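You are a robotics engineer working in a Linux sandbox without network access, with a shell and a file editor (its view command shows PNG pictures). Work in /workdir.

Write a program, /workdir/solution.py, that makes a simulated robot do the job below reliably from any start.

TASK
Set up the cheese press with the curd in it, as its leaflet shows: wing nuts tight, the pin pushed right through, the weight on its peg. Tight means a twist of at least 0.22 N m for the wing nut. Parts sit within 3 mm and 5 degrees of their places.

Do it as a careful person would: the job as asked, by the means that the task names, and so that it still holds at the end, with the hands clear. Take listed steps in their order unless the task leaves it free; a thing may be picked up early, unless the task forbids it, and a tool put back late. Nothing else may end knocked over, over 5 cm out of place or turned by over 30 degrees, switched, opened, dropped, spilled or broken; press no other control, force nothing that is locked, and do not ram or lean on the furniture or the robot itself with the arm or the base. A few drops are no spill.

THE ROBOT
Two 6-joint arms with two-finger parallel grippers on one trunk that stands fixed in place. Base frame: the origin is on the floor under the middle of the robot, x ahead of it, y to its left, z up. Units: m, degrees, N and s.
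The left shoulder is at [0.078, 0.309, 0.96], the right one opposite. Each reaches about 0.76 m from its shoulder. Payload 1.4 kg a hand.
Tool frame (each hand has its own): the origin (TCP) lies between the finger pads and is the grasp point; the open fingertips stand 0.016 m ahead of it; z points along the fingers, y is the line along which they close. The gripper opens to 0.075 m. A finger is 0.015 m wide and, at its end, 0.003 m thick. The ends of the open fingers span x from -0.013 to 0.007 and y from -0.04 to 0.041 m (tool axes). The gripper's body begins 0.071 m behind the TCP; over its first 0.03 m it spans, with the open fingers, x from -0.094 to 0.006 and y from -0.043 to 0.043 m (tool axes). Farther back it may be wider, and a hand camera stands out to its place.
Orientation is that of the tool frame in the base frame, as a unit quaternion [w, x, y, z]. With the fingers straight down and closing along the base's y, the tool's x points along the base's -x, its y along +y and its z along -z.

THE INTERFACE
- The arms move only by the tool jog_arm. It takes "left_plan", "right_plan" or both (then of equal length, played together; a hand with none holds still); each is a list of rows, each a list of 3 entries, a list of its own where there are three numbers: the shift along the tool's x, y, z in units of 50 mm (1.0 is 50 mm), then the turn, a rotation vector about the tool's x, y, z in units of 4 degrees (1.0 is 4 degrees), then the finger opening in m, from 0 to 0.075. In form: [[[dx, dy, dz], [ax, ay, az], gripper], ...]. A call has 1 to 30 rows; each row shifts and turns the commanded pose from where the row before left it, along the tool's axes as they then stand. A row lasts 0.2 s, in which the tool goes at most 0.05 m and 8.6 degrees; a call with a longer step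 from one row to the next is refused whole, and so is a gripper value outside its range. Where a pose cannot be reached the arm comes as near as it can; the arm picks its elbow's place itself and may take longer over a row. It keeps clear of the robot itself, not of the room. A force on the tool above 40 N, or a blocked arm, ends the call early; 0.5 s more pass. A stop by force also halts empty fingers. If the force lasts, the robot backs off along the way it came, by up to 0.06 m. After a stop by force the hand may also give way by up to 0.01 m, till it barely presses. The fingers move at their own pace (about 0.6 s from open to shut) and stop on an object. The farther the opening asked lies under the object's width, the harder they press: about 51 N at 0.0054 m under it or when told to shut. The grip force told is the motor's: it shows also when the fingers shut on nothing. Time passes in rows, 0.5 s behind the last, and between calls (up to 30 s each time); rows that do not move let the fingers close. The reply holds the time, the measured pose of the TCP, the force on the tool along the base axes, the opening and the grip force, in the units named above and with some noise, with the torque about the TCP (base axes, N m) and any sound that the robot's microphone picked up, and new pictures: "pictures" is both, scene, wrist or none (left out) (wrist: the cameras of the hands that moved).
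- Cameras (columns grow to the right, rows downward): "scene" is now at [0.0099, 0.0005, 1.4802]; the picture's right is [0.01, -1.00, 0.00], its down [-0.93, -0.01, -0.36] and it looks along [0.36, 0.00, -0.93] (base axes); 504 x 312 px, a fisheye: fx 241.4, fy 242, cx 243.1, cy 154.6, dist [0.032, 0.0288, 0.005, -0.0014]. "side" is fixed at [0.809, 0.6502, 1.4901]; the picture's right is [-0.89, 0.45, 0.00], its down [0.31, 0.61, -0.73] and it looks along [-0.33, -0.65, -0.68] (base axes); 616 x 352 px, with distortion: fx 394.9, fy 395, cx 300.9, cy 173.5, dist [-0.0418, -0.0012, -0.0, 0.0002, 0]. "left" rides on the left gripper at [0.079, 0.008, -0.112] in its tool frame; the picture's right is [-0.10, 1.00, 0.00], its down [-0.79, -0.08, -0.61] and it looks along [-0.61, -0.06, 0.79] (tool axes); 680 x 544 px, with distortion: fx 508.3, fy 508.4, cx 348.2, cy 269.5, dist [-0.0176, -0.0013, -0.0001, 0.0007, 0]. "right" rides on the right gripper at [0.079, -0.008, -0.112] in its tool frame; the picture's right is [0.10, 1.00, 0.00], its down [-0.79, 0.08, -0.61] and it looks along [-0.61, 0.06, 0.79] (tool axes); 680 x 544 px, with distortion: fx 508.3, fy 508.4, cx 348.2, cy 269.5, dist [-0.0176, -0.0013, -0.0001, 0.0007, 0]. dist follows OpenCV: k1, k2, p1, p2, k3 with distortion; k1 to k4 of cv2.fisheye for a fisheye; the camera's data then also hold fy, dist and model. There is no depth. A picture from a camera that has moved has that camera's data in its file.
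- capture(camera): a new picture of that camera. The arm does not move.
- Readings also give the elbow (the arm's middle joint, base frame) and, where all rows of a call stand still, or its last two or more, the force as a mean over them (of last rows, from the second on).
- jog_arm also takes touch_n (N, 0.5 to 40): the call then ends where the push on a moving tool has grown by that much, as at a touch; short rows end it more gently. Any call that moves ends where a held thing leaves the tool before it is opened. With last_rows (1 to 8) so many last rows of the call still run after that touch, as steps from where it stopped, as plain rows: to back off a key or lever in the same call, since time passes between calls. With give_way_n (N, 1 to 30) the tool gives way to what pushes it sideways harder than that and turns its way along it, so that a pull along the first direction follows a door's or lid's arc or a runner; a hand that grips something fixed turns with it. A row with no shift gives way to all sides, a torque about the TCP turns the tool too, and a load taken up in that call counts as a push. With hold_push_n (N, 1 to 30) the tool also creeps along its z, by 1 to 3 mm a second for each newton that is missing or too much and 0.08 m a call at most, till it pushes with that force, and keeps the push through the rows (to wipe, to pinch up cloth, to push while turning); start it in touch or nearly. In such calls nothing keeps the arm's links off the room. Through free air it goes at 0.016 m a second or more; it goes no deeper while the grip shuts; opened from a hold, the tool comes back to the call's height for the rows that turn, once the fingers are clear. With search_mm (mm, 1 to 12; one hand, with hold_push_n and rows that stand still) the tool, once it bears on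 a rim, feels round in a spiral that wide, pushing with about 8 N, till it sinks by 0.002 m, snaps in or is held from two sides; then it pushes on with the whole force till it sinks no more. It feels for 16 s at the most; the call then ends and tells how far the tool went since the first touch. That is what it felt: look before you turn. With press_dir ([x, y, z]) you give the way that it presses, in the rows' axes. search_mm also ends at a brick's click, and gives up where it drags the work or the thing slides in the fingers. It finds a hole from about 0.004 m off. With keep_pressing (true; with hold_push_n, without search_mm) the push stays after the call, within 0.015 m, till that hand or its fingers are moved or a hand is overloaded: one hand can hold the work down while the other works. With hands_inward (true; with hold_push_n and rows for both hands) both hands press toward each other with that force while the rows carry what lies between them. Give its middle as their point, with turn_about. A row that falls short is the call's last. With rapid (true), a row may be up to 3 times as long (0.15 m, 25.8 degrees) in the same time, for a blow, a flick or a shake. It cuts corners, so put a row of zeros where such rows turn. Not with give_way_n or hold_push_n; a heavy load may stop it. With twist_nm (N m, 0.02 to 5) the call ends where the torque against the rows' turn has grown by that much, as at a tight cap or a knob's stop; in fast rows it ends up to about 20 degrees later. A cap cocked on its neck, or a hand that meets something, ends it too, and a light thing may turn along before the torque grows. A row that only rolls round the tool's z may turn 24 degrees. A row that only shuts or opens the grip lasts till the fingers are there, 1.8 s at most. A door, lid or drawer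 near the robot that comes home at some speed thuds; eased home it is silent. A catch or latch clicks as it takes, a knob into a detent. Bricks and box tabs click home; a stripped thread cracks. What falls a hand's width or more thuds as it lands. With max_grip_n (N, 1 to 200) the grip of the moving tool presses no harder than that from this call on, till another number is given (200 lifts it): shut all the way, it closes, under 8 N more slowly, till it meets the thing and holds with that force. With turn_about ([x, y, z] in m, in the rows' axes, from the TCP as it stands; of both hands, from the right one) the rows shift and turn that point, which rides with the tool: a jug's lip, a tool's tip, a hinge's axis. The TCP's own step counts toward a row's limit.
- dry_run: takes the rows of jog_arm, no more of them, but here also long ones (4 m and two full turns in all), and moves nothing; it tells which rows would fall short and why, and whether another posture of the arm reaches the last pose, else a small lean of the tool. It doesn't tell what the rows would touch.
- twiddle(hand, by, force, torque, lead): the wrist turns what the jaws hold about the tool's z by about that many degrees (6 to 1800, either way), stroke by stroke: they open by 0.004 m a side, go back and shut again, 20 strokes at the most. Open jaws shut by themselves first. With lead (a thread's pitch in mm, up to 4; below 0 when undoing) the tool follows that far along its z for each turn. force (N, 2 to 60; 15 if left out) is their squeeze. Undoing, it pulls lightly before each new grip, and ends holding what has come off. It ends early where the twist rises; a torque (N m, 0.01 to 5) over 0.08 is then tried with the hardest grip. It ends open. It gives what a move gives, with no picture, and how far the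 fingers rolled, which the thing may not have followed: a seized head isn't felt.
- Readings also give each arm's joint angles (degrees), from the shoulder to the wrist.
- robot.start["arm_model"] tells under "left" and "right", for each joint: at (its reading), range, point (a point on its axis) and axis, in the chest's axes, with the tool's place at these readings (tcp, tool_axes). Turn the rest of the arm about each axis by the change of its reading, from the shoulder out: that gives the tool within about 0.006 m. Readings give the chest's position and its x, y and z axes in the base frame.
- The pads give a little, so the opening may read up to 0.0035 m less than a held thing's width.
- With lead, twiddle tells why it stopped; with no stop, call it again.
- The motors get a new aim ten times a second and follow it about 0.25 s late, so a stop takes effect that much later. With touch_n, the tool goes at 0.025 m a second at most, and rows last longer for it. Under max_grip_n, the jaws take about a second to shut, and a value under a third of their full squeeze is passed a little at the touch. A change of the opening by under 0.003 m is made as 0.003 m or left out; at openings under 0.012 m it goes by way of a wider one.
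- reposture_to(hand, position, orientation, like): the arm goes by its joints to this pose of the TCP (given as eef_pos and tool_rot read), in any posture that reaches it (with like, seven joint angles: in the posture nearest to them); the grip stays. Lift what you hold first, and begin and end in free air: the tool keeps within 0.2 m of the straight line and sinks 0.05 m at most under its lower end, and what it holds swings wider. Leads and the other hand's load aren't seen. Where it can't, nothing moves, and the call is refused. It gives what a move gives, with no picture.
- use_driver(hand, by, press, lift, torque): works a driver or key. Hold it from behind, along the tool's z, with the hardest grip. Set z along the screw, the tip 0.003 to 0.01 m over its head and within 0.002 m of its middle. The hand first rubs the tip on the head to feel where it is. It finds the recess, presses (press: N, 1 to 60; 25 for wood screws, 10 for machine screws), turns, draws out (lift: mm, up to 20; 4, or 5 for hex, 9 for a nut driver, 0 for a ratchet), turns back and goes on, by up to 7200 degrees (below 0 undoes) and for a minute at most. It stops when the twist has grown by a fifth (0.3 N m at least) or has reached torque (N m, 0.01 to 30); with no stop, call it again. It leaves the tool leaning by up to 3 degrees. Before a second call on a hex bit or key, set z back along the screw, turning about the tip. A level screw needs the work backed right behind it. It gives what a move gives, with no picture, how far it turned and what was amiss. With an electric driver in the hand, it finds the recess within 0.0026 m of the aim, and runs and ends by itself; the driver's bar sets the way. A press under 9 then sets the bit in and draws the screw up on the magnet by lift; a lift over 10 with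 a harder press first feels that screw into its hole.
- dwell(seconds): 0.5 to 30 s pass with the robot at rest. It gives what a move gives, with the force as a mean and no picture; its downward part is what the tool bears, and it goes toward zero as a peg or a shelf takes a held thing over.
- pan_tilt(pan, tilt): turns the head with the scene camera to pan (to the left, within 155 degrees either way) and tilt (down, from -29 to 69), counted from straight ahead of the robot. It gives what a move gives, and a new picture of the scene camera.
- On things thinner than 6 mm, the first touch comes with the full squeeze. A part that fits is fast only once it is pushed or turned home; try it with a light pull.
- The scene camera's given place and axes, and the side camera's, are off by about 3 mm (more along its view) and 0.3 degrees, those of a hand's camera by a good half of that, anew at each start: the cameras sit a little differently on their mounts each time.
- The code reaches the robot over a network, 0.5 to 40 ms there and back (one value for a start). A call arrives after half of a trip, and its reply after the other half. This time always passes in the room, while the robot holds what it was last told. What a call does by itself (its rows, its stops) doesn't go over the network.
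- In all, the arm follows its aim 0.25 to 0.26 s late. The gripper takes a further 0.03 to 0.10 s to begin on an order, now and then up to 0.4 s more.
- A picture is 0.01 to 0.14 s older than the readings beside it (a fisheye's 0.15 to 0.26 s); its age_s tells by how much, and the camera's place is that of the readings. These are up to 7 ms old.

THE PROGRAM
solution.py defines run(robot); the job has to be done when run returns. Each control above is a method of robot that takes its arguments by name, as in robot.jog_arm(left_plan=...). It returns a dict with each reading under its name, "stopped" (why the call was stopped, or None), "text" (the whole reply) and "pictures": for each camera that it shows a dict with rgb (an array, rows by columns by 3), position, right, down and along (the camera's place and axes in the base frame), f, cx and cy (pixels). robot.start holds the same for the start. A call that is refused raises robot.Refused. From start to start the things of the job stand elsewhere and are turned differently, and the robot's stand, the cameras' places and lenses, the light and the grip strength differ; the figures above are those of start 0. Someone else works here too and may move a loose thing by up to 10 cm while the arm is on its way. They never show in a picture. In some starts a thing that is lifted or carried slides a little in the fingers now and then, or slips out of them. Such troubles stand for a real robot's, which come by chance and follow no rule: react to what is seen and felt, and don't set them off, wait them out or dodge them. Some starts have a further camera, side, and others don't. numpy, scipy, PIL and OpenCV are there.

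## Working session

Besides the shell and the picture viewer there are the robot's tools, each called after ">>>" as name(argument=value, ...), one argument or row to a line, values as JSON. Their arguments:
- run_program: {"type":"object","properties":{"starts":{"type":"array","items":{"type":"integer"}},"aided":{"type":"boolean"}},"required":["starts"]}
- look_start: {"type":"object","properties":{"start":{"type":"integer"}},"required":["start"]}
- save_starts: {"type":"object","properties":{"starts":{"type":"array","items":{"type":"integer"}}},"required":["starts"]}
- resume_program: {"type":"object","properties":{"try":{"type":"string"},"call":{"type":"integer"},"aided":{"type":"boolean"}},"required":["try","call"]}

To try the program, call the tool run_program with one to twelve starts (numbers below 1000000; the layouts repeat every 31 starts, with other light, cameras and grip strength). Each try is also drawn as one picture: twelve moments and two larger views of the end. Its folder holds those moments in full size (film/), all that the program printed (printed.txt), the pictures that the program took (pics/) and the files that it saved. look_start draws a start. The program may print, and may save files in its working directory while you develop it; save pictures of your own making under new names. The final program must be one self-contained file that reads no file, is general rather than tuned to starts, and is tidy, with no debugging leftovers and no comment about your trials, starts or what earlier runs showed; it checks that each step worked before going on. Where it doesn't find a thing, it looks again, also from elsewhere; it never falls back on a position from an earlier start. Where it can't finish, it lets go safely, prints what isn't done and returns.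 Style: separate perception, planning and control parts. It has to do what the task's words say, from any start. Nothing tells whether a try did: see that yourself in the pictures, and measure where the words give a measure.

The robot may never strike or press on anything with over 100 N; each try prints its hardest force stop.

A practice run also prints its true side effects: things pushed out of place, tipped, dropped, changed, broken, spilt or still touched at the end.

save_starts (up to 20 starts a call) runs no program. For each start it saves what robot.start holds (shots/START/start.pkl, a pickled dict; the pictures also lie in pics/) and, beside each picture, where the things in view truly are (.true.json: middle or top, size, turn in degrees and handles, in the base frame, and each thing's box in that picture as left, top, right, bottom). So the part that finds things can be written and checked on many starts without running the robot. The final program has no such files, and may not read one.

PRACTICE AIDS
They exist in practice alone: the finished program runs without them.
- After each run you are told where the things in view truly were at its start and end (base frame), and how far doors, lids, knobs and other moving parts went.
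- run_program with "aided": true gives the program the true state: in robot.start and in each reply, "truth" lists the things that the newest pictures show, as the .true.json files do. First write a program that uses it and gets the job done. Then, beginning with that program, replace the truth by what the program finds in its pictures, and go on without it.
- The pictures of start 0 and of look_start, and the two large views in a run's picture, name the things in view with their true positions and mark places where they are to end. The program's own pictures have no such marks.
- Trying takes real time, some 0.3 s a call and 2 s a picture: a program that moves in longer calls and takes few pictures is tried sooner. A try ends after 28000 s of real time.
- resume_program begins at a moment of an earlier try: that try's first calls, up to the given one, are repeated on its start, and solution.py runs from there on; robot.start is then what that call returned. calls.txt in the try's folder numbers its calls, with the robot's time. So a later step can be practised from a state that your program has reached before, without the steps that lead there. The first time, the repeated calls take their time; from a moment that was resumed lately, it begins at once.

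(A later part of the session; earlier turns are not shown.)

View /workdir/tmp/a.png

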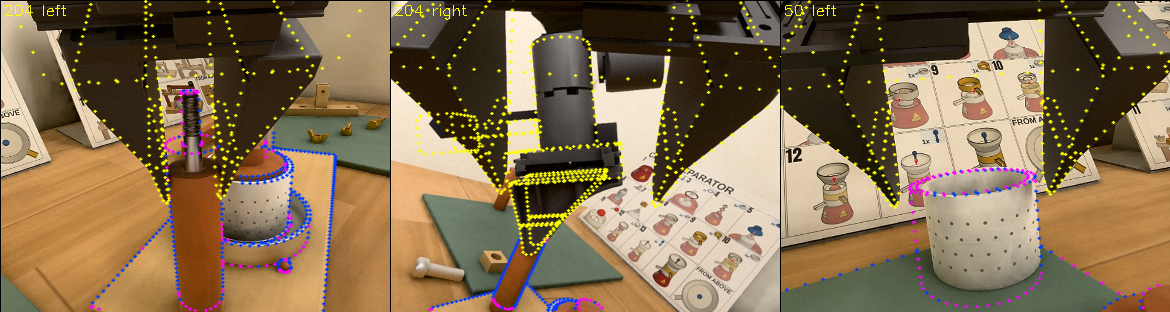

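```bash
cd /workdir; export OMP_NUM_THREADS=1 OPENBLAS_NUM_THREADS=1; grep -h confirm runs/050*/printed.txt | awk '{a[$3]=a[$3]" "$6} END{for(k in a) print k a[k]}'; cat > tmp/e.py <<'E'
import sys; sys.path.insert(0, '/workdir/dev')
from ed import *
# wrist motor, body
sub('15', '''        cover += [(3, wrist + self.axes[4] * 0.06, 0.045), (3, (wrist + pitch) / 2 + self.axes[4] * 0.04, 0.04)]
''', '''        motor = self.axes[4] * np.sign(self.axes[4] @ self.outward)
        cover += [(3, wrist + motor * 0.06, 0.045), (3, (wrist + pitch) / 2 + motor * 0.04, 0.04)]
''')
sub('10', '''HAND_BALLS = MM''', '''TRUNK = [box((-80, 165), both(420), (790, 872)), box((-110, 130), both(130), (0, 790)), Tube(90, 872, 1500, at=(-40, 0, 0))]
HAND_BALLS = MM''')
sub('10', '''# ---- The hand, in its tool frame. ----''', '''# ---- The hand, in its tool frame, and the robot's trunk. ----''')
sub('26', '''        """How far the points are from the wall, the leaflets and, so many times over, the table."""''',
          '''        """How far the points are from the wall, the trunk, the leaflets and, so many times over, the table."""''')
sub('26', '''        for pose in self.table.leaflets:
            gaps = np''', '''        near = points[..., 0] < 0.28
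        for solid in TRUNK if near.any() else ():
            gaps[near] = np.minimum(gaps[near], solid.distance(points[near]))
        for pose in self.table.leaflets:
            gaps = np''')
sub('50', '''        beside = np.min(self.scene.room_distance(centres) - radii, axis=-1)
        return np.minimum(apart, beside)
''', '''        gaps, low = self.scene.room_distance(centres), centres[..., 2] < TABLE_TOP + 0.32
        for shape, pose, _ in self.bodies:
            near = low & (norm(centres - carry(pose, shape.middle)) < shape.reach + 0.1)
            if near.any():
                gaps[near] = np.minimum(gaps[near], shape.distance(carry(inverse(pose), centres[near])) + GRAZE)
        return np.minimum(apart, np.min(gaps - radii, axis=-1))
''')
sub('52', '''GRAZE = -0.005
''', '')
sub('50', '''class Space:''', '''GRAZE = -0.005


class Space:''')
sub('50', '''    joints = joints[space.arm_room(joints) > 0.03][:500]
''', '''    cameras = space.chain.tool(joints) @ space.limb.camera.local()
    joints = joints[(space.arm_room(joints) > 0.03) & ((cameras[:, 0, 3] > 0.18) | (cameras[:, 2, 3] > 1))][:500]
''')
# feet
sub('10', '''                  + [Ball(8.2, (x, y, DECK + 2.8)) for x, y in STUDS], step=5,''', '''                  + [Ball(8.2, (x, y, DECK + 2.8)) for x, y in STUDS] + [Tube(8, 0, 4, at=foot) for foot in FEET], step=5,''')
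sub('52', '''        self.rim = thinned(rim[rim[:, 2] < 5 * MM], 0.015) + Z * 0.002''', '''        self.rim = thinned(rim[np.isclose(rim[:, 2], 4 * MM)], 0.015) + Z * 0.002''')
# stage margin
sub('52', '''            if rim[:, 0].min() > scene.table.near + 0.03 and np.ptp(scene.ground(rim)) == 0:''',
          '''            inside = min(rim[:, 0].min() - scene.table.near, scene.table.left - rim[:, 1].max())
            if inside > 0.03 and np.ptp(scene.ground(rim)) == 0:''')
# catch
cut('26', '    def catch(self', '    def locate(self', '''    def catch(self, thing, views, seen=None):
        """Fits a thing that may be well off its guess: of several starts, the best one counts. Tells its fit."""
        def fit_from(start, reaches):
            set_values(errors, [start, *first[1:]])
            self.follow(views, [thing], seen, reaches)
            moved = norm((thing.error.value - first[0]) / thing.error.spread)
            found.append((self.fit(thing, views) - 0.012 * moved, moved, [error.value for error in errors]))
            return found[-1][0]

        errors = [thing.error] + [posture.error for view in views for posture in view.postures.values()]
        first, found = [error.value for error in errors], []
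        if fit_from(first[0], (8, 4, 3)) < GOOD_FIT + 0.07 and fit_from(first[0], (3, 3)) < GOOD_FIT > found[0][0]:
            starts = self.nudges(thing) if thing.kind == "base" else self.by_colour(thing, views)
            any(fit_from(start, (10, 6, 4, 3)) > GOOD_FIT for start in starts)
        _, moved, values = max(found, key=lambda entry: entry[0])
        set_values(errors, values)
        if moved > 2:
            thing.recentre()
            self.follow(views, [thing], seen, (4, 3))
        return self.fit(thing, views)

    def nudges(self, base):
        """Errors of the base a little way off its present one, most of them along its length."""
        steps = [np.r_[spin(base.pose(), way) * MM, 0, 0, 0] for way in (7 * X, 7 * Y, 15 * X)] + [np.r_[0, 0, 0, Z * 3 * DEG]]
        return [base.error.value + sense * step for step in steps for sense in (1, -1)]

    def by_colour(self, thing, views):
        """Errors of a thing with which it lies on pixels of its colour."""
        def score(steps, _):
            poses = thing.stepped(thing.error.value + steps)
            return sum(sheet.scores(thing.shape, camera @ poses)[0] for sheet, camera in zip(sheets, cameras))

        sheets = self.sheets(views, True, thing)
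        cameras = [inverse(view.pose()) @ thing.pose(view.postures) @ inverse(thing.local()) for view in views]
        return [thing.error.value + climb(score, width * thing.error.spread, self.rng, 7, 160) for width in (1, 2, 3)]

    def fit(self, thing, views):
        """The share of the thing's edges that the views bear out; the base stands for the whole press."""
        return support(matches_of(views, self.press() if thing.kind == "base" else [thing], self.things, 3))

    def confirm(self, thing, views):
        """Whether a part sits in the press as is assumed; if it does not, it counts as loose again."""
        self.follow(views, [*self.all("base"), thing], self.press())
        seated, fit = (thing.local(), thing.error.spread, thing.parent, thing.pivot), self.fit(thing, views)
        shown = sum(match.weights.sum() for match in matches_of(views, [thing], self.things, 3))
        middle, axis = thing.middle(), thing.pose()[:3, 2]
        thing.assume(thing.local(), spread_of([2, 2, 4], 3), thing.parent)
        best = self.catch(thing, views, self.press())
        elsewhere = norm(thing.middle() - middle) > 0.0035 or angle_between(thing.pose()[:3, 2], axis) > 5 * DEG
        if elsewhere and best > max(fit + 0.2, 0.5) or shown > 40 and (fit if elsewhere else best) < 0.22:
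            thing.assume(thing.pose(), LOCATED)
            return False
        thing.assume(*seated)
        return True

''')
sub('24', '''LOCATED = spread_of([3, 3, 1.2], [1.5, 1.5, 4])
''', '''LOCATED = spread_of([3, 3, 1.2], [1.5, 1.5, 4])
GOOD_FIT = 0.6
''')
sub('20', '''class Frame:''', '''def set_values(errors, values):
    for error, value in zip(errors, values):
        error.value = value


class Frame:''')
sub('52', '''        thing.assume(pose, spread_of([2.5, 1, 2.5], [1.5 + pinch.skew / 3, 5, 2]), self.hand, inverse(pose)[:3, 3])''',
'''        droop = max(5 if pinch.width < 0.005 else 1.5, 1.5 + pinch.skew / 3)
        thing.assume(pose, spread_of([2.5, 1, 2.5], [droop, 5, 2]), self.hand, inverse(pose)[:3, 3])''')
E
python tmp/e.py; grep -n "class Hull" -A32 src/00_head.py | grep -n "def distance" -A4; grep -n "self.reach\|self.middle" src/00_head.py
```

```text
pillar 0.69 0.68 0.66 0.72 0.72
dish 0.70 0.68 0.72 0.68 0.44 0.65 0.65
nut 0.53 0.55
curd 0.55 0.69 0.70 0.43 0.72 0.69 0.57
mould 0.44 0.65 0.66 0.65 0.66 0.66 0.68
pin 0.10
plunger 0.52
follower 0.74 0.58 0.67 0.71 0.75 0.69 0.72
bridge 0.77
lever 0.77
9:121-    def distance(self, points):
10-122-        beyond = points @ self.planes[:, :3].T + self.planes[:, 3]
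11-123-        return beyond.max(axis=-1)
12-124-
13-125-    def crossed(self, start, ray, grow):
260:        self.middle = self.bounds.mean(axis=0)
261:        self.reach = norm(self.corners - self.middle).max()
282:        t = np.clip(np.sum((self.middle - start) * ray, axis=1) / np.sum(ray * ray, axis=1), 0, 1)
283:        near = norm(start + ray * t[:, None] - self.middle) < self.reach + grow
```

```bash
cd /workdir; export OMP_NUM_THREADS=1 OPENBLAS_NUM_THREADS=1; cat > tmp/e.py <<'E'
import sys; sys.path.insert(0, '/workdir/dev')
from ed import *
cut('80', '    def track(self', '    def reach_for(self', '''    def track(self, arm, thing):
        """Looks at a thing in front of the hand; False if it is no longer there."""
        views = [self.rig.look(arm.hand)]
        if thing.parent:
            self.scene.catch(*self.scene.all("base"), views, self.scene.press())
        return self.scene.catch(thing, views) > 0.33

''')
sub('80', '''                self.rig.stroke(arm, stroke, tool())
                if not self.track(arm, thing) or miss(0) < allowed:
                    return True
''', '''                self.rig.stroke(arm, stroke, tool())
                arrived = miss(0) < allowed
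                if not self.track(arm, thing) or miss(0) < allowed + arrived * take.pinch.width / 15:
                    return True
''')
sub('80', '''            if not self.holds(arm):
                raise Trouble(f"the {thing.kind} is not in the hand as it should be")
        self.scene.failed_takes.pop()''', '''            if not self.holds(arm):
                self.rig.glide(arm, shift(Z * 0.002) @ tool)
                thing.assume(lying, FREE)
                self.let_go(arm)
                raise Trouble(f"the {thing.kind} is not in the hand as it should be")
        self.scene.failed_takes.pop()''')
sub('80', '''            tool = arm.tool()
            self.rig.grip(arm, 0, SQUEEZE''', '''            tool, lying = arm.tool(), thing.pose()
            self.rig.grip(arm, 0, SQUEEZE''')
sub('80', '''[self.rig.look(arm.hand)], [thing]) > 0.3''', '''[self.rig.look(arm.hand)], [thing]) > 0.25''')
sub('80', '''        self.measure(14)
        self.rig.glide(arm, docking.tool(seat.depth + 0.015))
''', '''        if not self.holds(arm):
            raise Trouble(f"the {docking.thing.kind} has slipped")
        self.rig.glide(arm, docking.tool(seat.depth + 0.015))
''')
cut('80', '''        watching = self.watch(self.partner(arm), docking.sights''', '    def enter(self', '''        eyes = [arm.limb.camera.pose(postures)[:3, 3]]
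        for last_try in (False, False, True):
            watching = self.watch(watcher, docking.sights(scene.press()), eyes, (0.22, 0.48), later, screens)
            docking.eyes = HANDS if watching else [arm.hand]
            with contextlib.suppress(() if last_try else Trouble):
                return self.measure(14)
            eyes.append(watcher.limb.camera.pose(self.rig.postures())[:3, 3])

    def measure(self, reach=8):
        """Looks how the held part stands to its seat."""
        scene, thing, (base,) = self.scene, self.docking.thing, self.scene.all("base")
        views, things = [self.rig.look(hand) for hand in self.docking.eyes], scene.press() + [thing]
        scene.follow(views, [base, thing], things, (reach, reach // 2))
        for doubted, least in ((base, 0.5), (thing, 0.22)):
            if scene.fit(doubted, views) < GOOD_FIT and scene.catch(doubted, views, things) < least:
                raise Trouble(f"the {doubted.kind} is not where it should be")
        scene.follow(views, things, things, (3, 3))
        return self.docking.errors(self.rig.postures())

''')
sub('80', '''        scene, docking, postures = self.scene, self.docking, self.rig.postures()
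        last =''', '''        scene, docking, postures, watcher = self.scene, self.docking, self.rig.postures(), self.partner(arm)
        last =''')
cut('80', '    def wriggle(self', '    def thread_lever', '''    def wriggle(self, arm, end):
        """Twists the pin along its tight fit to a lift, or as far as it goes; a plain push would shove the press.

        Tells the lift, which is infinite if the pin is not in its hole.
        """
        lift, aside, _ = self.measure()
        sense, lifts = np.sign(lift - end), []
        while sense * (lift - end) > 0 and aside < 0.0025 and (len(lifts) < 3 or sense * (lifts[-3] - lift) > MM):
            lifts.append(lift)
            self.rig.send({arm: self.wriggle_rows(arm, sense * PIN_PUSH)})
            lift, aside, _ = self.measure()
        self.rig.relax(arm)
        return lift if aside < 0.0025 else np.inf

    def start_pin(self, arm):
        """Brings the pin through the first cheek of the fork, up to the lever."""
        for _ in range(8):
            self.enter(arm)
            if self.wriggle(arm, AT_LEVER) < self.docking.seat.depth - 0.004:
                return
            self.docking.missed(self.rig.postures(), self.scene.rng)
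            self.back_out(arm)
        raise Trouble("the pin does not find the hole in the fork")

''')
cut('80', '''        start, gap = arm.tool(), nut.local()''', '''        turned = -rotation_vector''', '''        start, gap, axis = arm.tool(), thread_left(nut), pose_of(nut.parent.pose()[:3, :3], nut.pose()[:3, 3])
        tight = rig.wind(arm, axis, angle, (7.4 if gap > LAST_TURN else 3.5) * DEG, 0.2) and gap < 2 * LAST_TURN
        if tight:
            rig.grip(arm, 0, 200)
            rig.relax(arm)
            tight = rig.wind(arm, axis, 18 * DEG, 0.8 * DEG, FIRM_TWIST)
''')
cut('80', '    def firm(self', '    # ---- After a mishap', '')
cut('70', '    def twist(self', '    def learn(self, noise', '')
cut('70', '    def wind(self', '    def grip(self', '''    def wind(self, arm, axis, angle, step, twist):
        """Turns the hand clockwise about an axis, following a thread; True if it meets this twist on the way."""
        centre, way = axis[:3, 3], -axis[:3, 2]
        turns = way * np.linspace(0, angle, int(angle / step) + 2)[1:, None]
        path = arm.chain.solve(shift(turns * PITCH * MM / (2 * np.pi)) @ turn(turns, centre) @ arm.tool())
        path = path[np.logical_and.accumulate(arm.chain.spare(path) > DEG)]
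        rows = arm.glide_rows(path, [arm.exerting(joints, way, centre) for joints in path])
        return "torque" in self.send({arm: rows}, may_stop=True, twist_nm=twist)

''')
sub('70', '''"""Plays the rows of one arm, or of both together; False if the robot ended them early."""''', '''"""Plays the rows of one arm, or of both together; tells why the robot ended them early, if it did."""''')
sub('70', '''                return False
        return True

    def rest''', '''                return reason
        return ""

    def rest''')
sub('52', '''FIRM_TWIST = 0.26
''', '''FIRM_TWIST = 0.25
LAST_TURN = PITCH * MM
''')
sub('52', '''class Turning:''', '''def thread_left(nut):
    return nut.local()[2, 3] - BRIDGE_TOP * MM


class Turning:''')
sub('52', '''        """The take that begins the next stroke, and the angle from there to the stroke's end."""
''', '''        """The take that begins the next stroke, and the angle from there to the stroke's end.

        The tips of the wings will do while the nut runs freely, but they slip from the fingers as it gets tight.
        """
''')
sub('52', '''            angles = self.STEP * (2''', '''            worst = worst + 30 * (thread_left(nut) < LAST_TURN) * abs(take.pinch.closing[0])
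            angles = self.STEP * (2''')
sub('90', 'for _ in range(40):', 'for _ in range(60):')
# harness
sub('dev/harness.py', '''def say(*a): _print(f'{now():.0f}', *a, flush=True)''', '''def say(*a):
    with open('log.txt', 'a') as f: _print(f'{now():.0f}', *a, file=f)
    if a and a[0] == 'END': _print(*a, flush=True)''')
cut('dev/harness.py', "trace(Arm, 'twist'", "trace(Rig, 'scrub'", '''trace(Rig, 'wind', lambda s, r, arm, *a: f'    wind {r} read {s.reading[arm.hand + "_wrist_torque"][2]} q6 {arm.joints()[5] / DEG:.1f}')
''')
sub('dev/harness.py', "and l.strip()]", "and l.strip() and 'stops so far' not in l]")
sub('dev/harness.py', "say('  NOTE', name, ' | '.join(notes)[:400])", "say('  NOTE', name, ' | '.join(notes)[:400].replace('; the commanded pose is now the measured one', ''), *[r[h + '_wrist_torque'] for h in HANDS if 'twist_nm' in k and h + '_plan' in k])")
sub('dev/dry.py', "G['Arm'].twist = lambda *a: 1; ", "")
E
python tmp/e.py; grep -n "twist" dev/fake.py; ./build.sh dev/harness.py dev/x_run.py; cat > tmp/m3.py <<'E'
import sys; sys.path.insert(0,'/workdir/dev')
from hv import *
ims = []
for a in sys.argv[1:]:
    if '_start' in a: run = a; continue
    n, _, kind = a.partition(':'); sc, views, free, seen, _ = get(run, n); t = sc.all(kind)[0] if kind else free[-1]
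    for x in sc.things: x.shape = x.shape if x.kind == 'curd' else SHAPES[x.kind]
    if t.kind == 'dish' and t.parent in HANDS: t.error.spread[3] = max(t.error.spread[3], 5 * DEG)
    P = t.pose(views[-1].postures); f0 = sc.fit(t, views); t0 = time.process_time(); f = sc.catch(t, views, seen); D = inverse(P) @ t.pose(views[-1].postures)
    print(run, n, t.kind, f'{f0:.2f} -> {f:.2f}', 'moved', (carry(D, t.shape.middle) - t.shape.middle) / MM, rotation_vector(D) / DEG, f'cpu {time.process_time() - t0:.1f}')
    ims.append(viz.overlay(views[-1], seen or sc.things, sc.things, None, None, 390, label=f'{n}'))
viz.sheet(ims, 4)
E
python tmp/m3.py 050_start34 25 050_start39 31 050_start46 21 140 050_start47 26 42:base 460:base 050_start31 204 38 50 050_start58 111 113
```

```text
22:        s.r['t']+=0.5; s.r['stopped']='twist' if 'twist_nm' in k and np.random.rand()<0.3 else None
050_start34 25 dish 0.24 -> 0.25 moved [-0.12 -0.06 -0.15] [ 0.13  0.16 -0.05] cpu 0.3
050_start39 31 dish 0.29 -> 0.42 moved [1.68 0.4  1.46] [-1.84 -0.58  0.62] cpu 0.3
050_start46 21 dish 0.33 -> 0.34 moved [0.27 0.14 0.21] [ 0.53  0.02 -0.37] cpu 0.3
050_start46 140 pillar 0.44 -> 0.46 moved [ 3.63 -0.23 -0.06] [-0.03 -0.25  0.  ] cpu 0.2
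050_start47 26 dish 0.37 -> 0.39 moved [ 0.69 -0.14 -0.58] [-0.68 -0.08  0.7 ] cpu 0.3
050_start47 42 base 0.49 -> 0.63 moved [-1.8   2.58  0.09] [-0.38 -0.15 -0.14] cpu 1.6
050_start47 460 base 0.49 -> 0.63 moved [14.85 -0.74 -2.04] [-1.09  0.22  0.01] cpu 5.4
050_start31 204 pillar 0.60 -> 0.60 moved [ 0.01 -0.07  0.06] [0.08 0.1  0.02] cpu 1.3
050_start31 38 mould 0.40 -> 0.40 moved [-1.82  1.16  0.19] [-0.15  0.06  0.03] cpu 0.8
050_start31 50 mould 0.31 -> 0.33 moved [-1.3   0.62  0.06] [-0.38  0.4   0.18] cpu 0.8
050_start58 111 pillar 0.41 -> 0.58 moved [ 5.36 -0.42 -2.11] [ 0.39 -8.4   0.12] cpu 0.3
050_start58 113 pillar 0.42 -> 0.43 moved [-1.18 -0.5  -1.47] [ 0.89 -0.96  0.48] cpu 0.3
```

View /workdir/tmp/a.png

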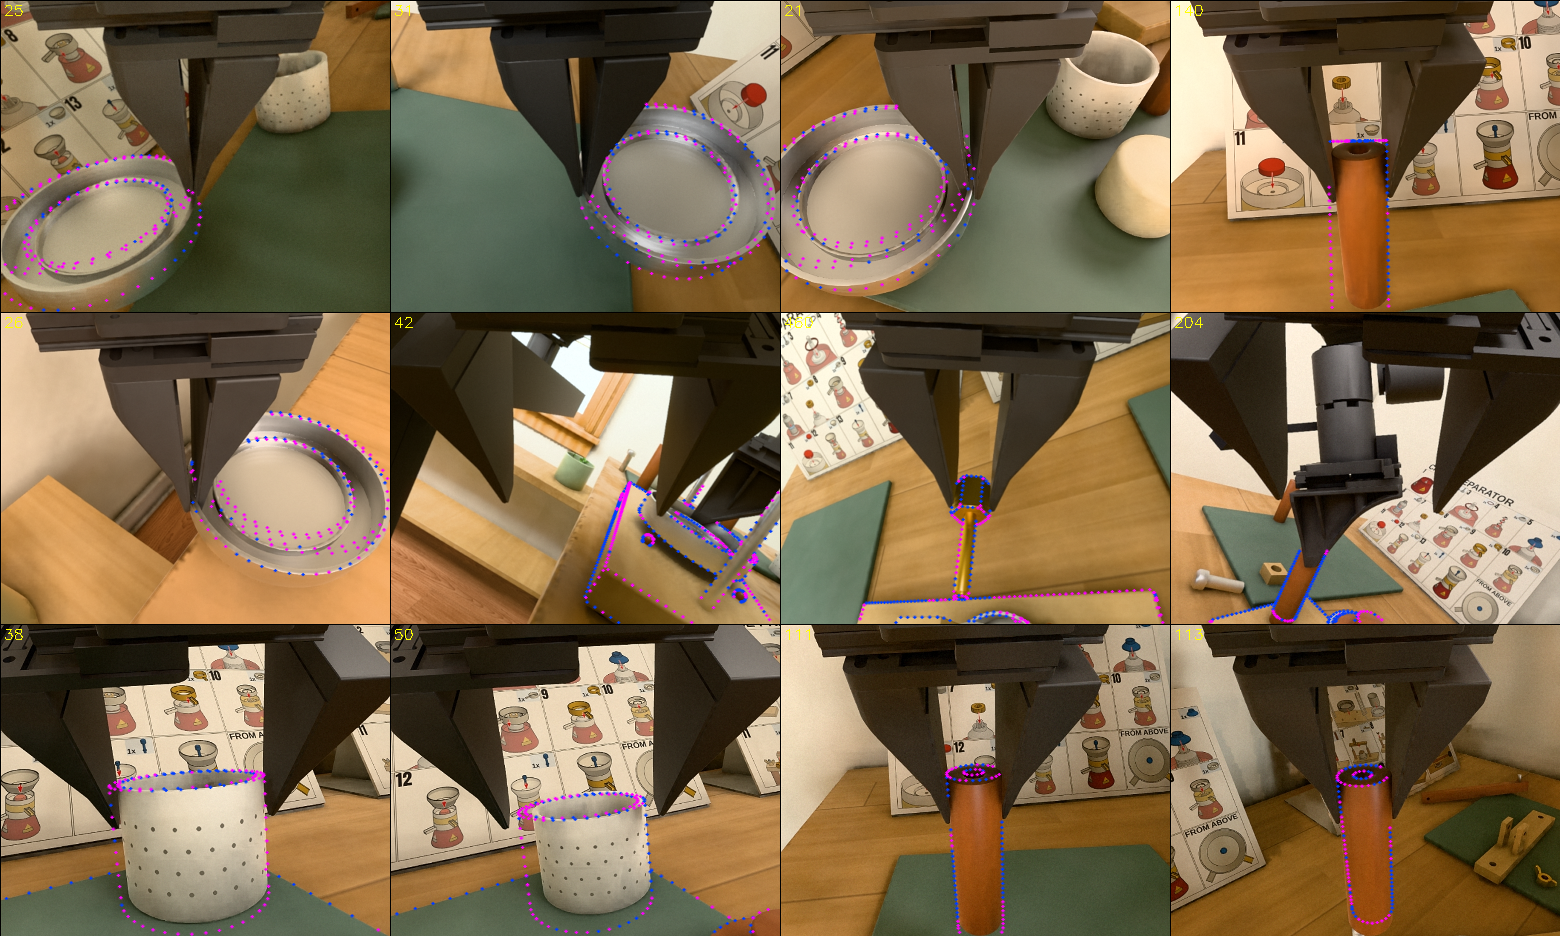

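```bash
cd /workdir && wc -l src/*.py dev/*.py && ls runs 2>/dev/null | tail -3; ls
```

```text
   287 src/00_head.py
   116 src/10_parts.py
    98 src/15_chain.py
   144 src/20_frames.py
   254 src/22_view.py
   305 src/24_search.py
   200 src/26_scene.py
   180 src/50_space.py
   491 src/52_moves.py
   289 src/70_rig.py
   412 src/80_hands.py
   162 src/90_job.py
    50 dev/dry.py
    14 dev/ed.py
    29 dev/fake.py
   108 dev/harness.py
  3046 dev/hlib.py
    16 dev/hv.py
  2938 dev/lib.py
    18 dev/plot.py
    33 dev/viz.py
     6 dev/x_cache.py
    32 dev/x_ctl.py
    41 dev/x_ctl2.py
    25 dev/x_ctl3.py
    21 dev/x_ctl4.py
    20 dev/x_ctl5.py
    24 dev/x_guard.py
    18 dev/x_lever.py
    32 dev/x_nut.py
    48 dev/x_nut2.py
    50 dev/x_pin.py
    70 dev/x_pin2.py
     6 dev/x_run.py
    34 dev/x_survey.py
    16 dev/x_t.py
   150 dev/xlib.py
  9783 total
050_start46
050_start47
050_start58
__pycache__
build.sh
ck
dev
lg
pics
runs
shots
solution.py
src
start0
tmp
```

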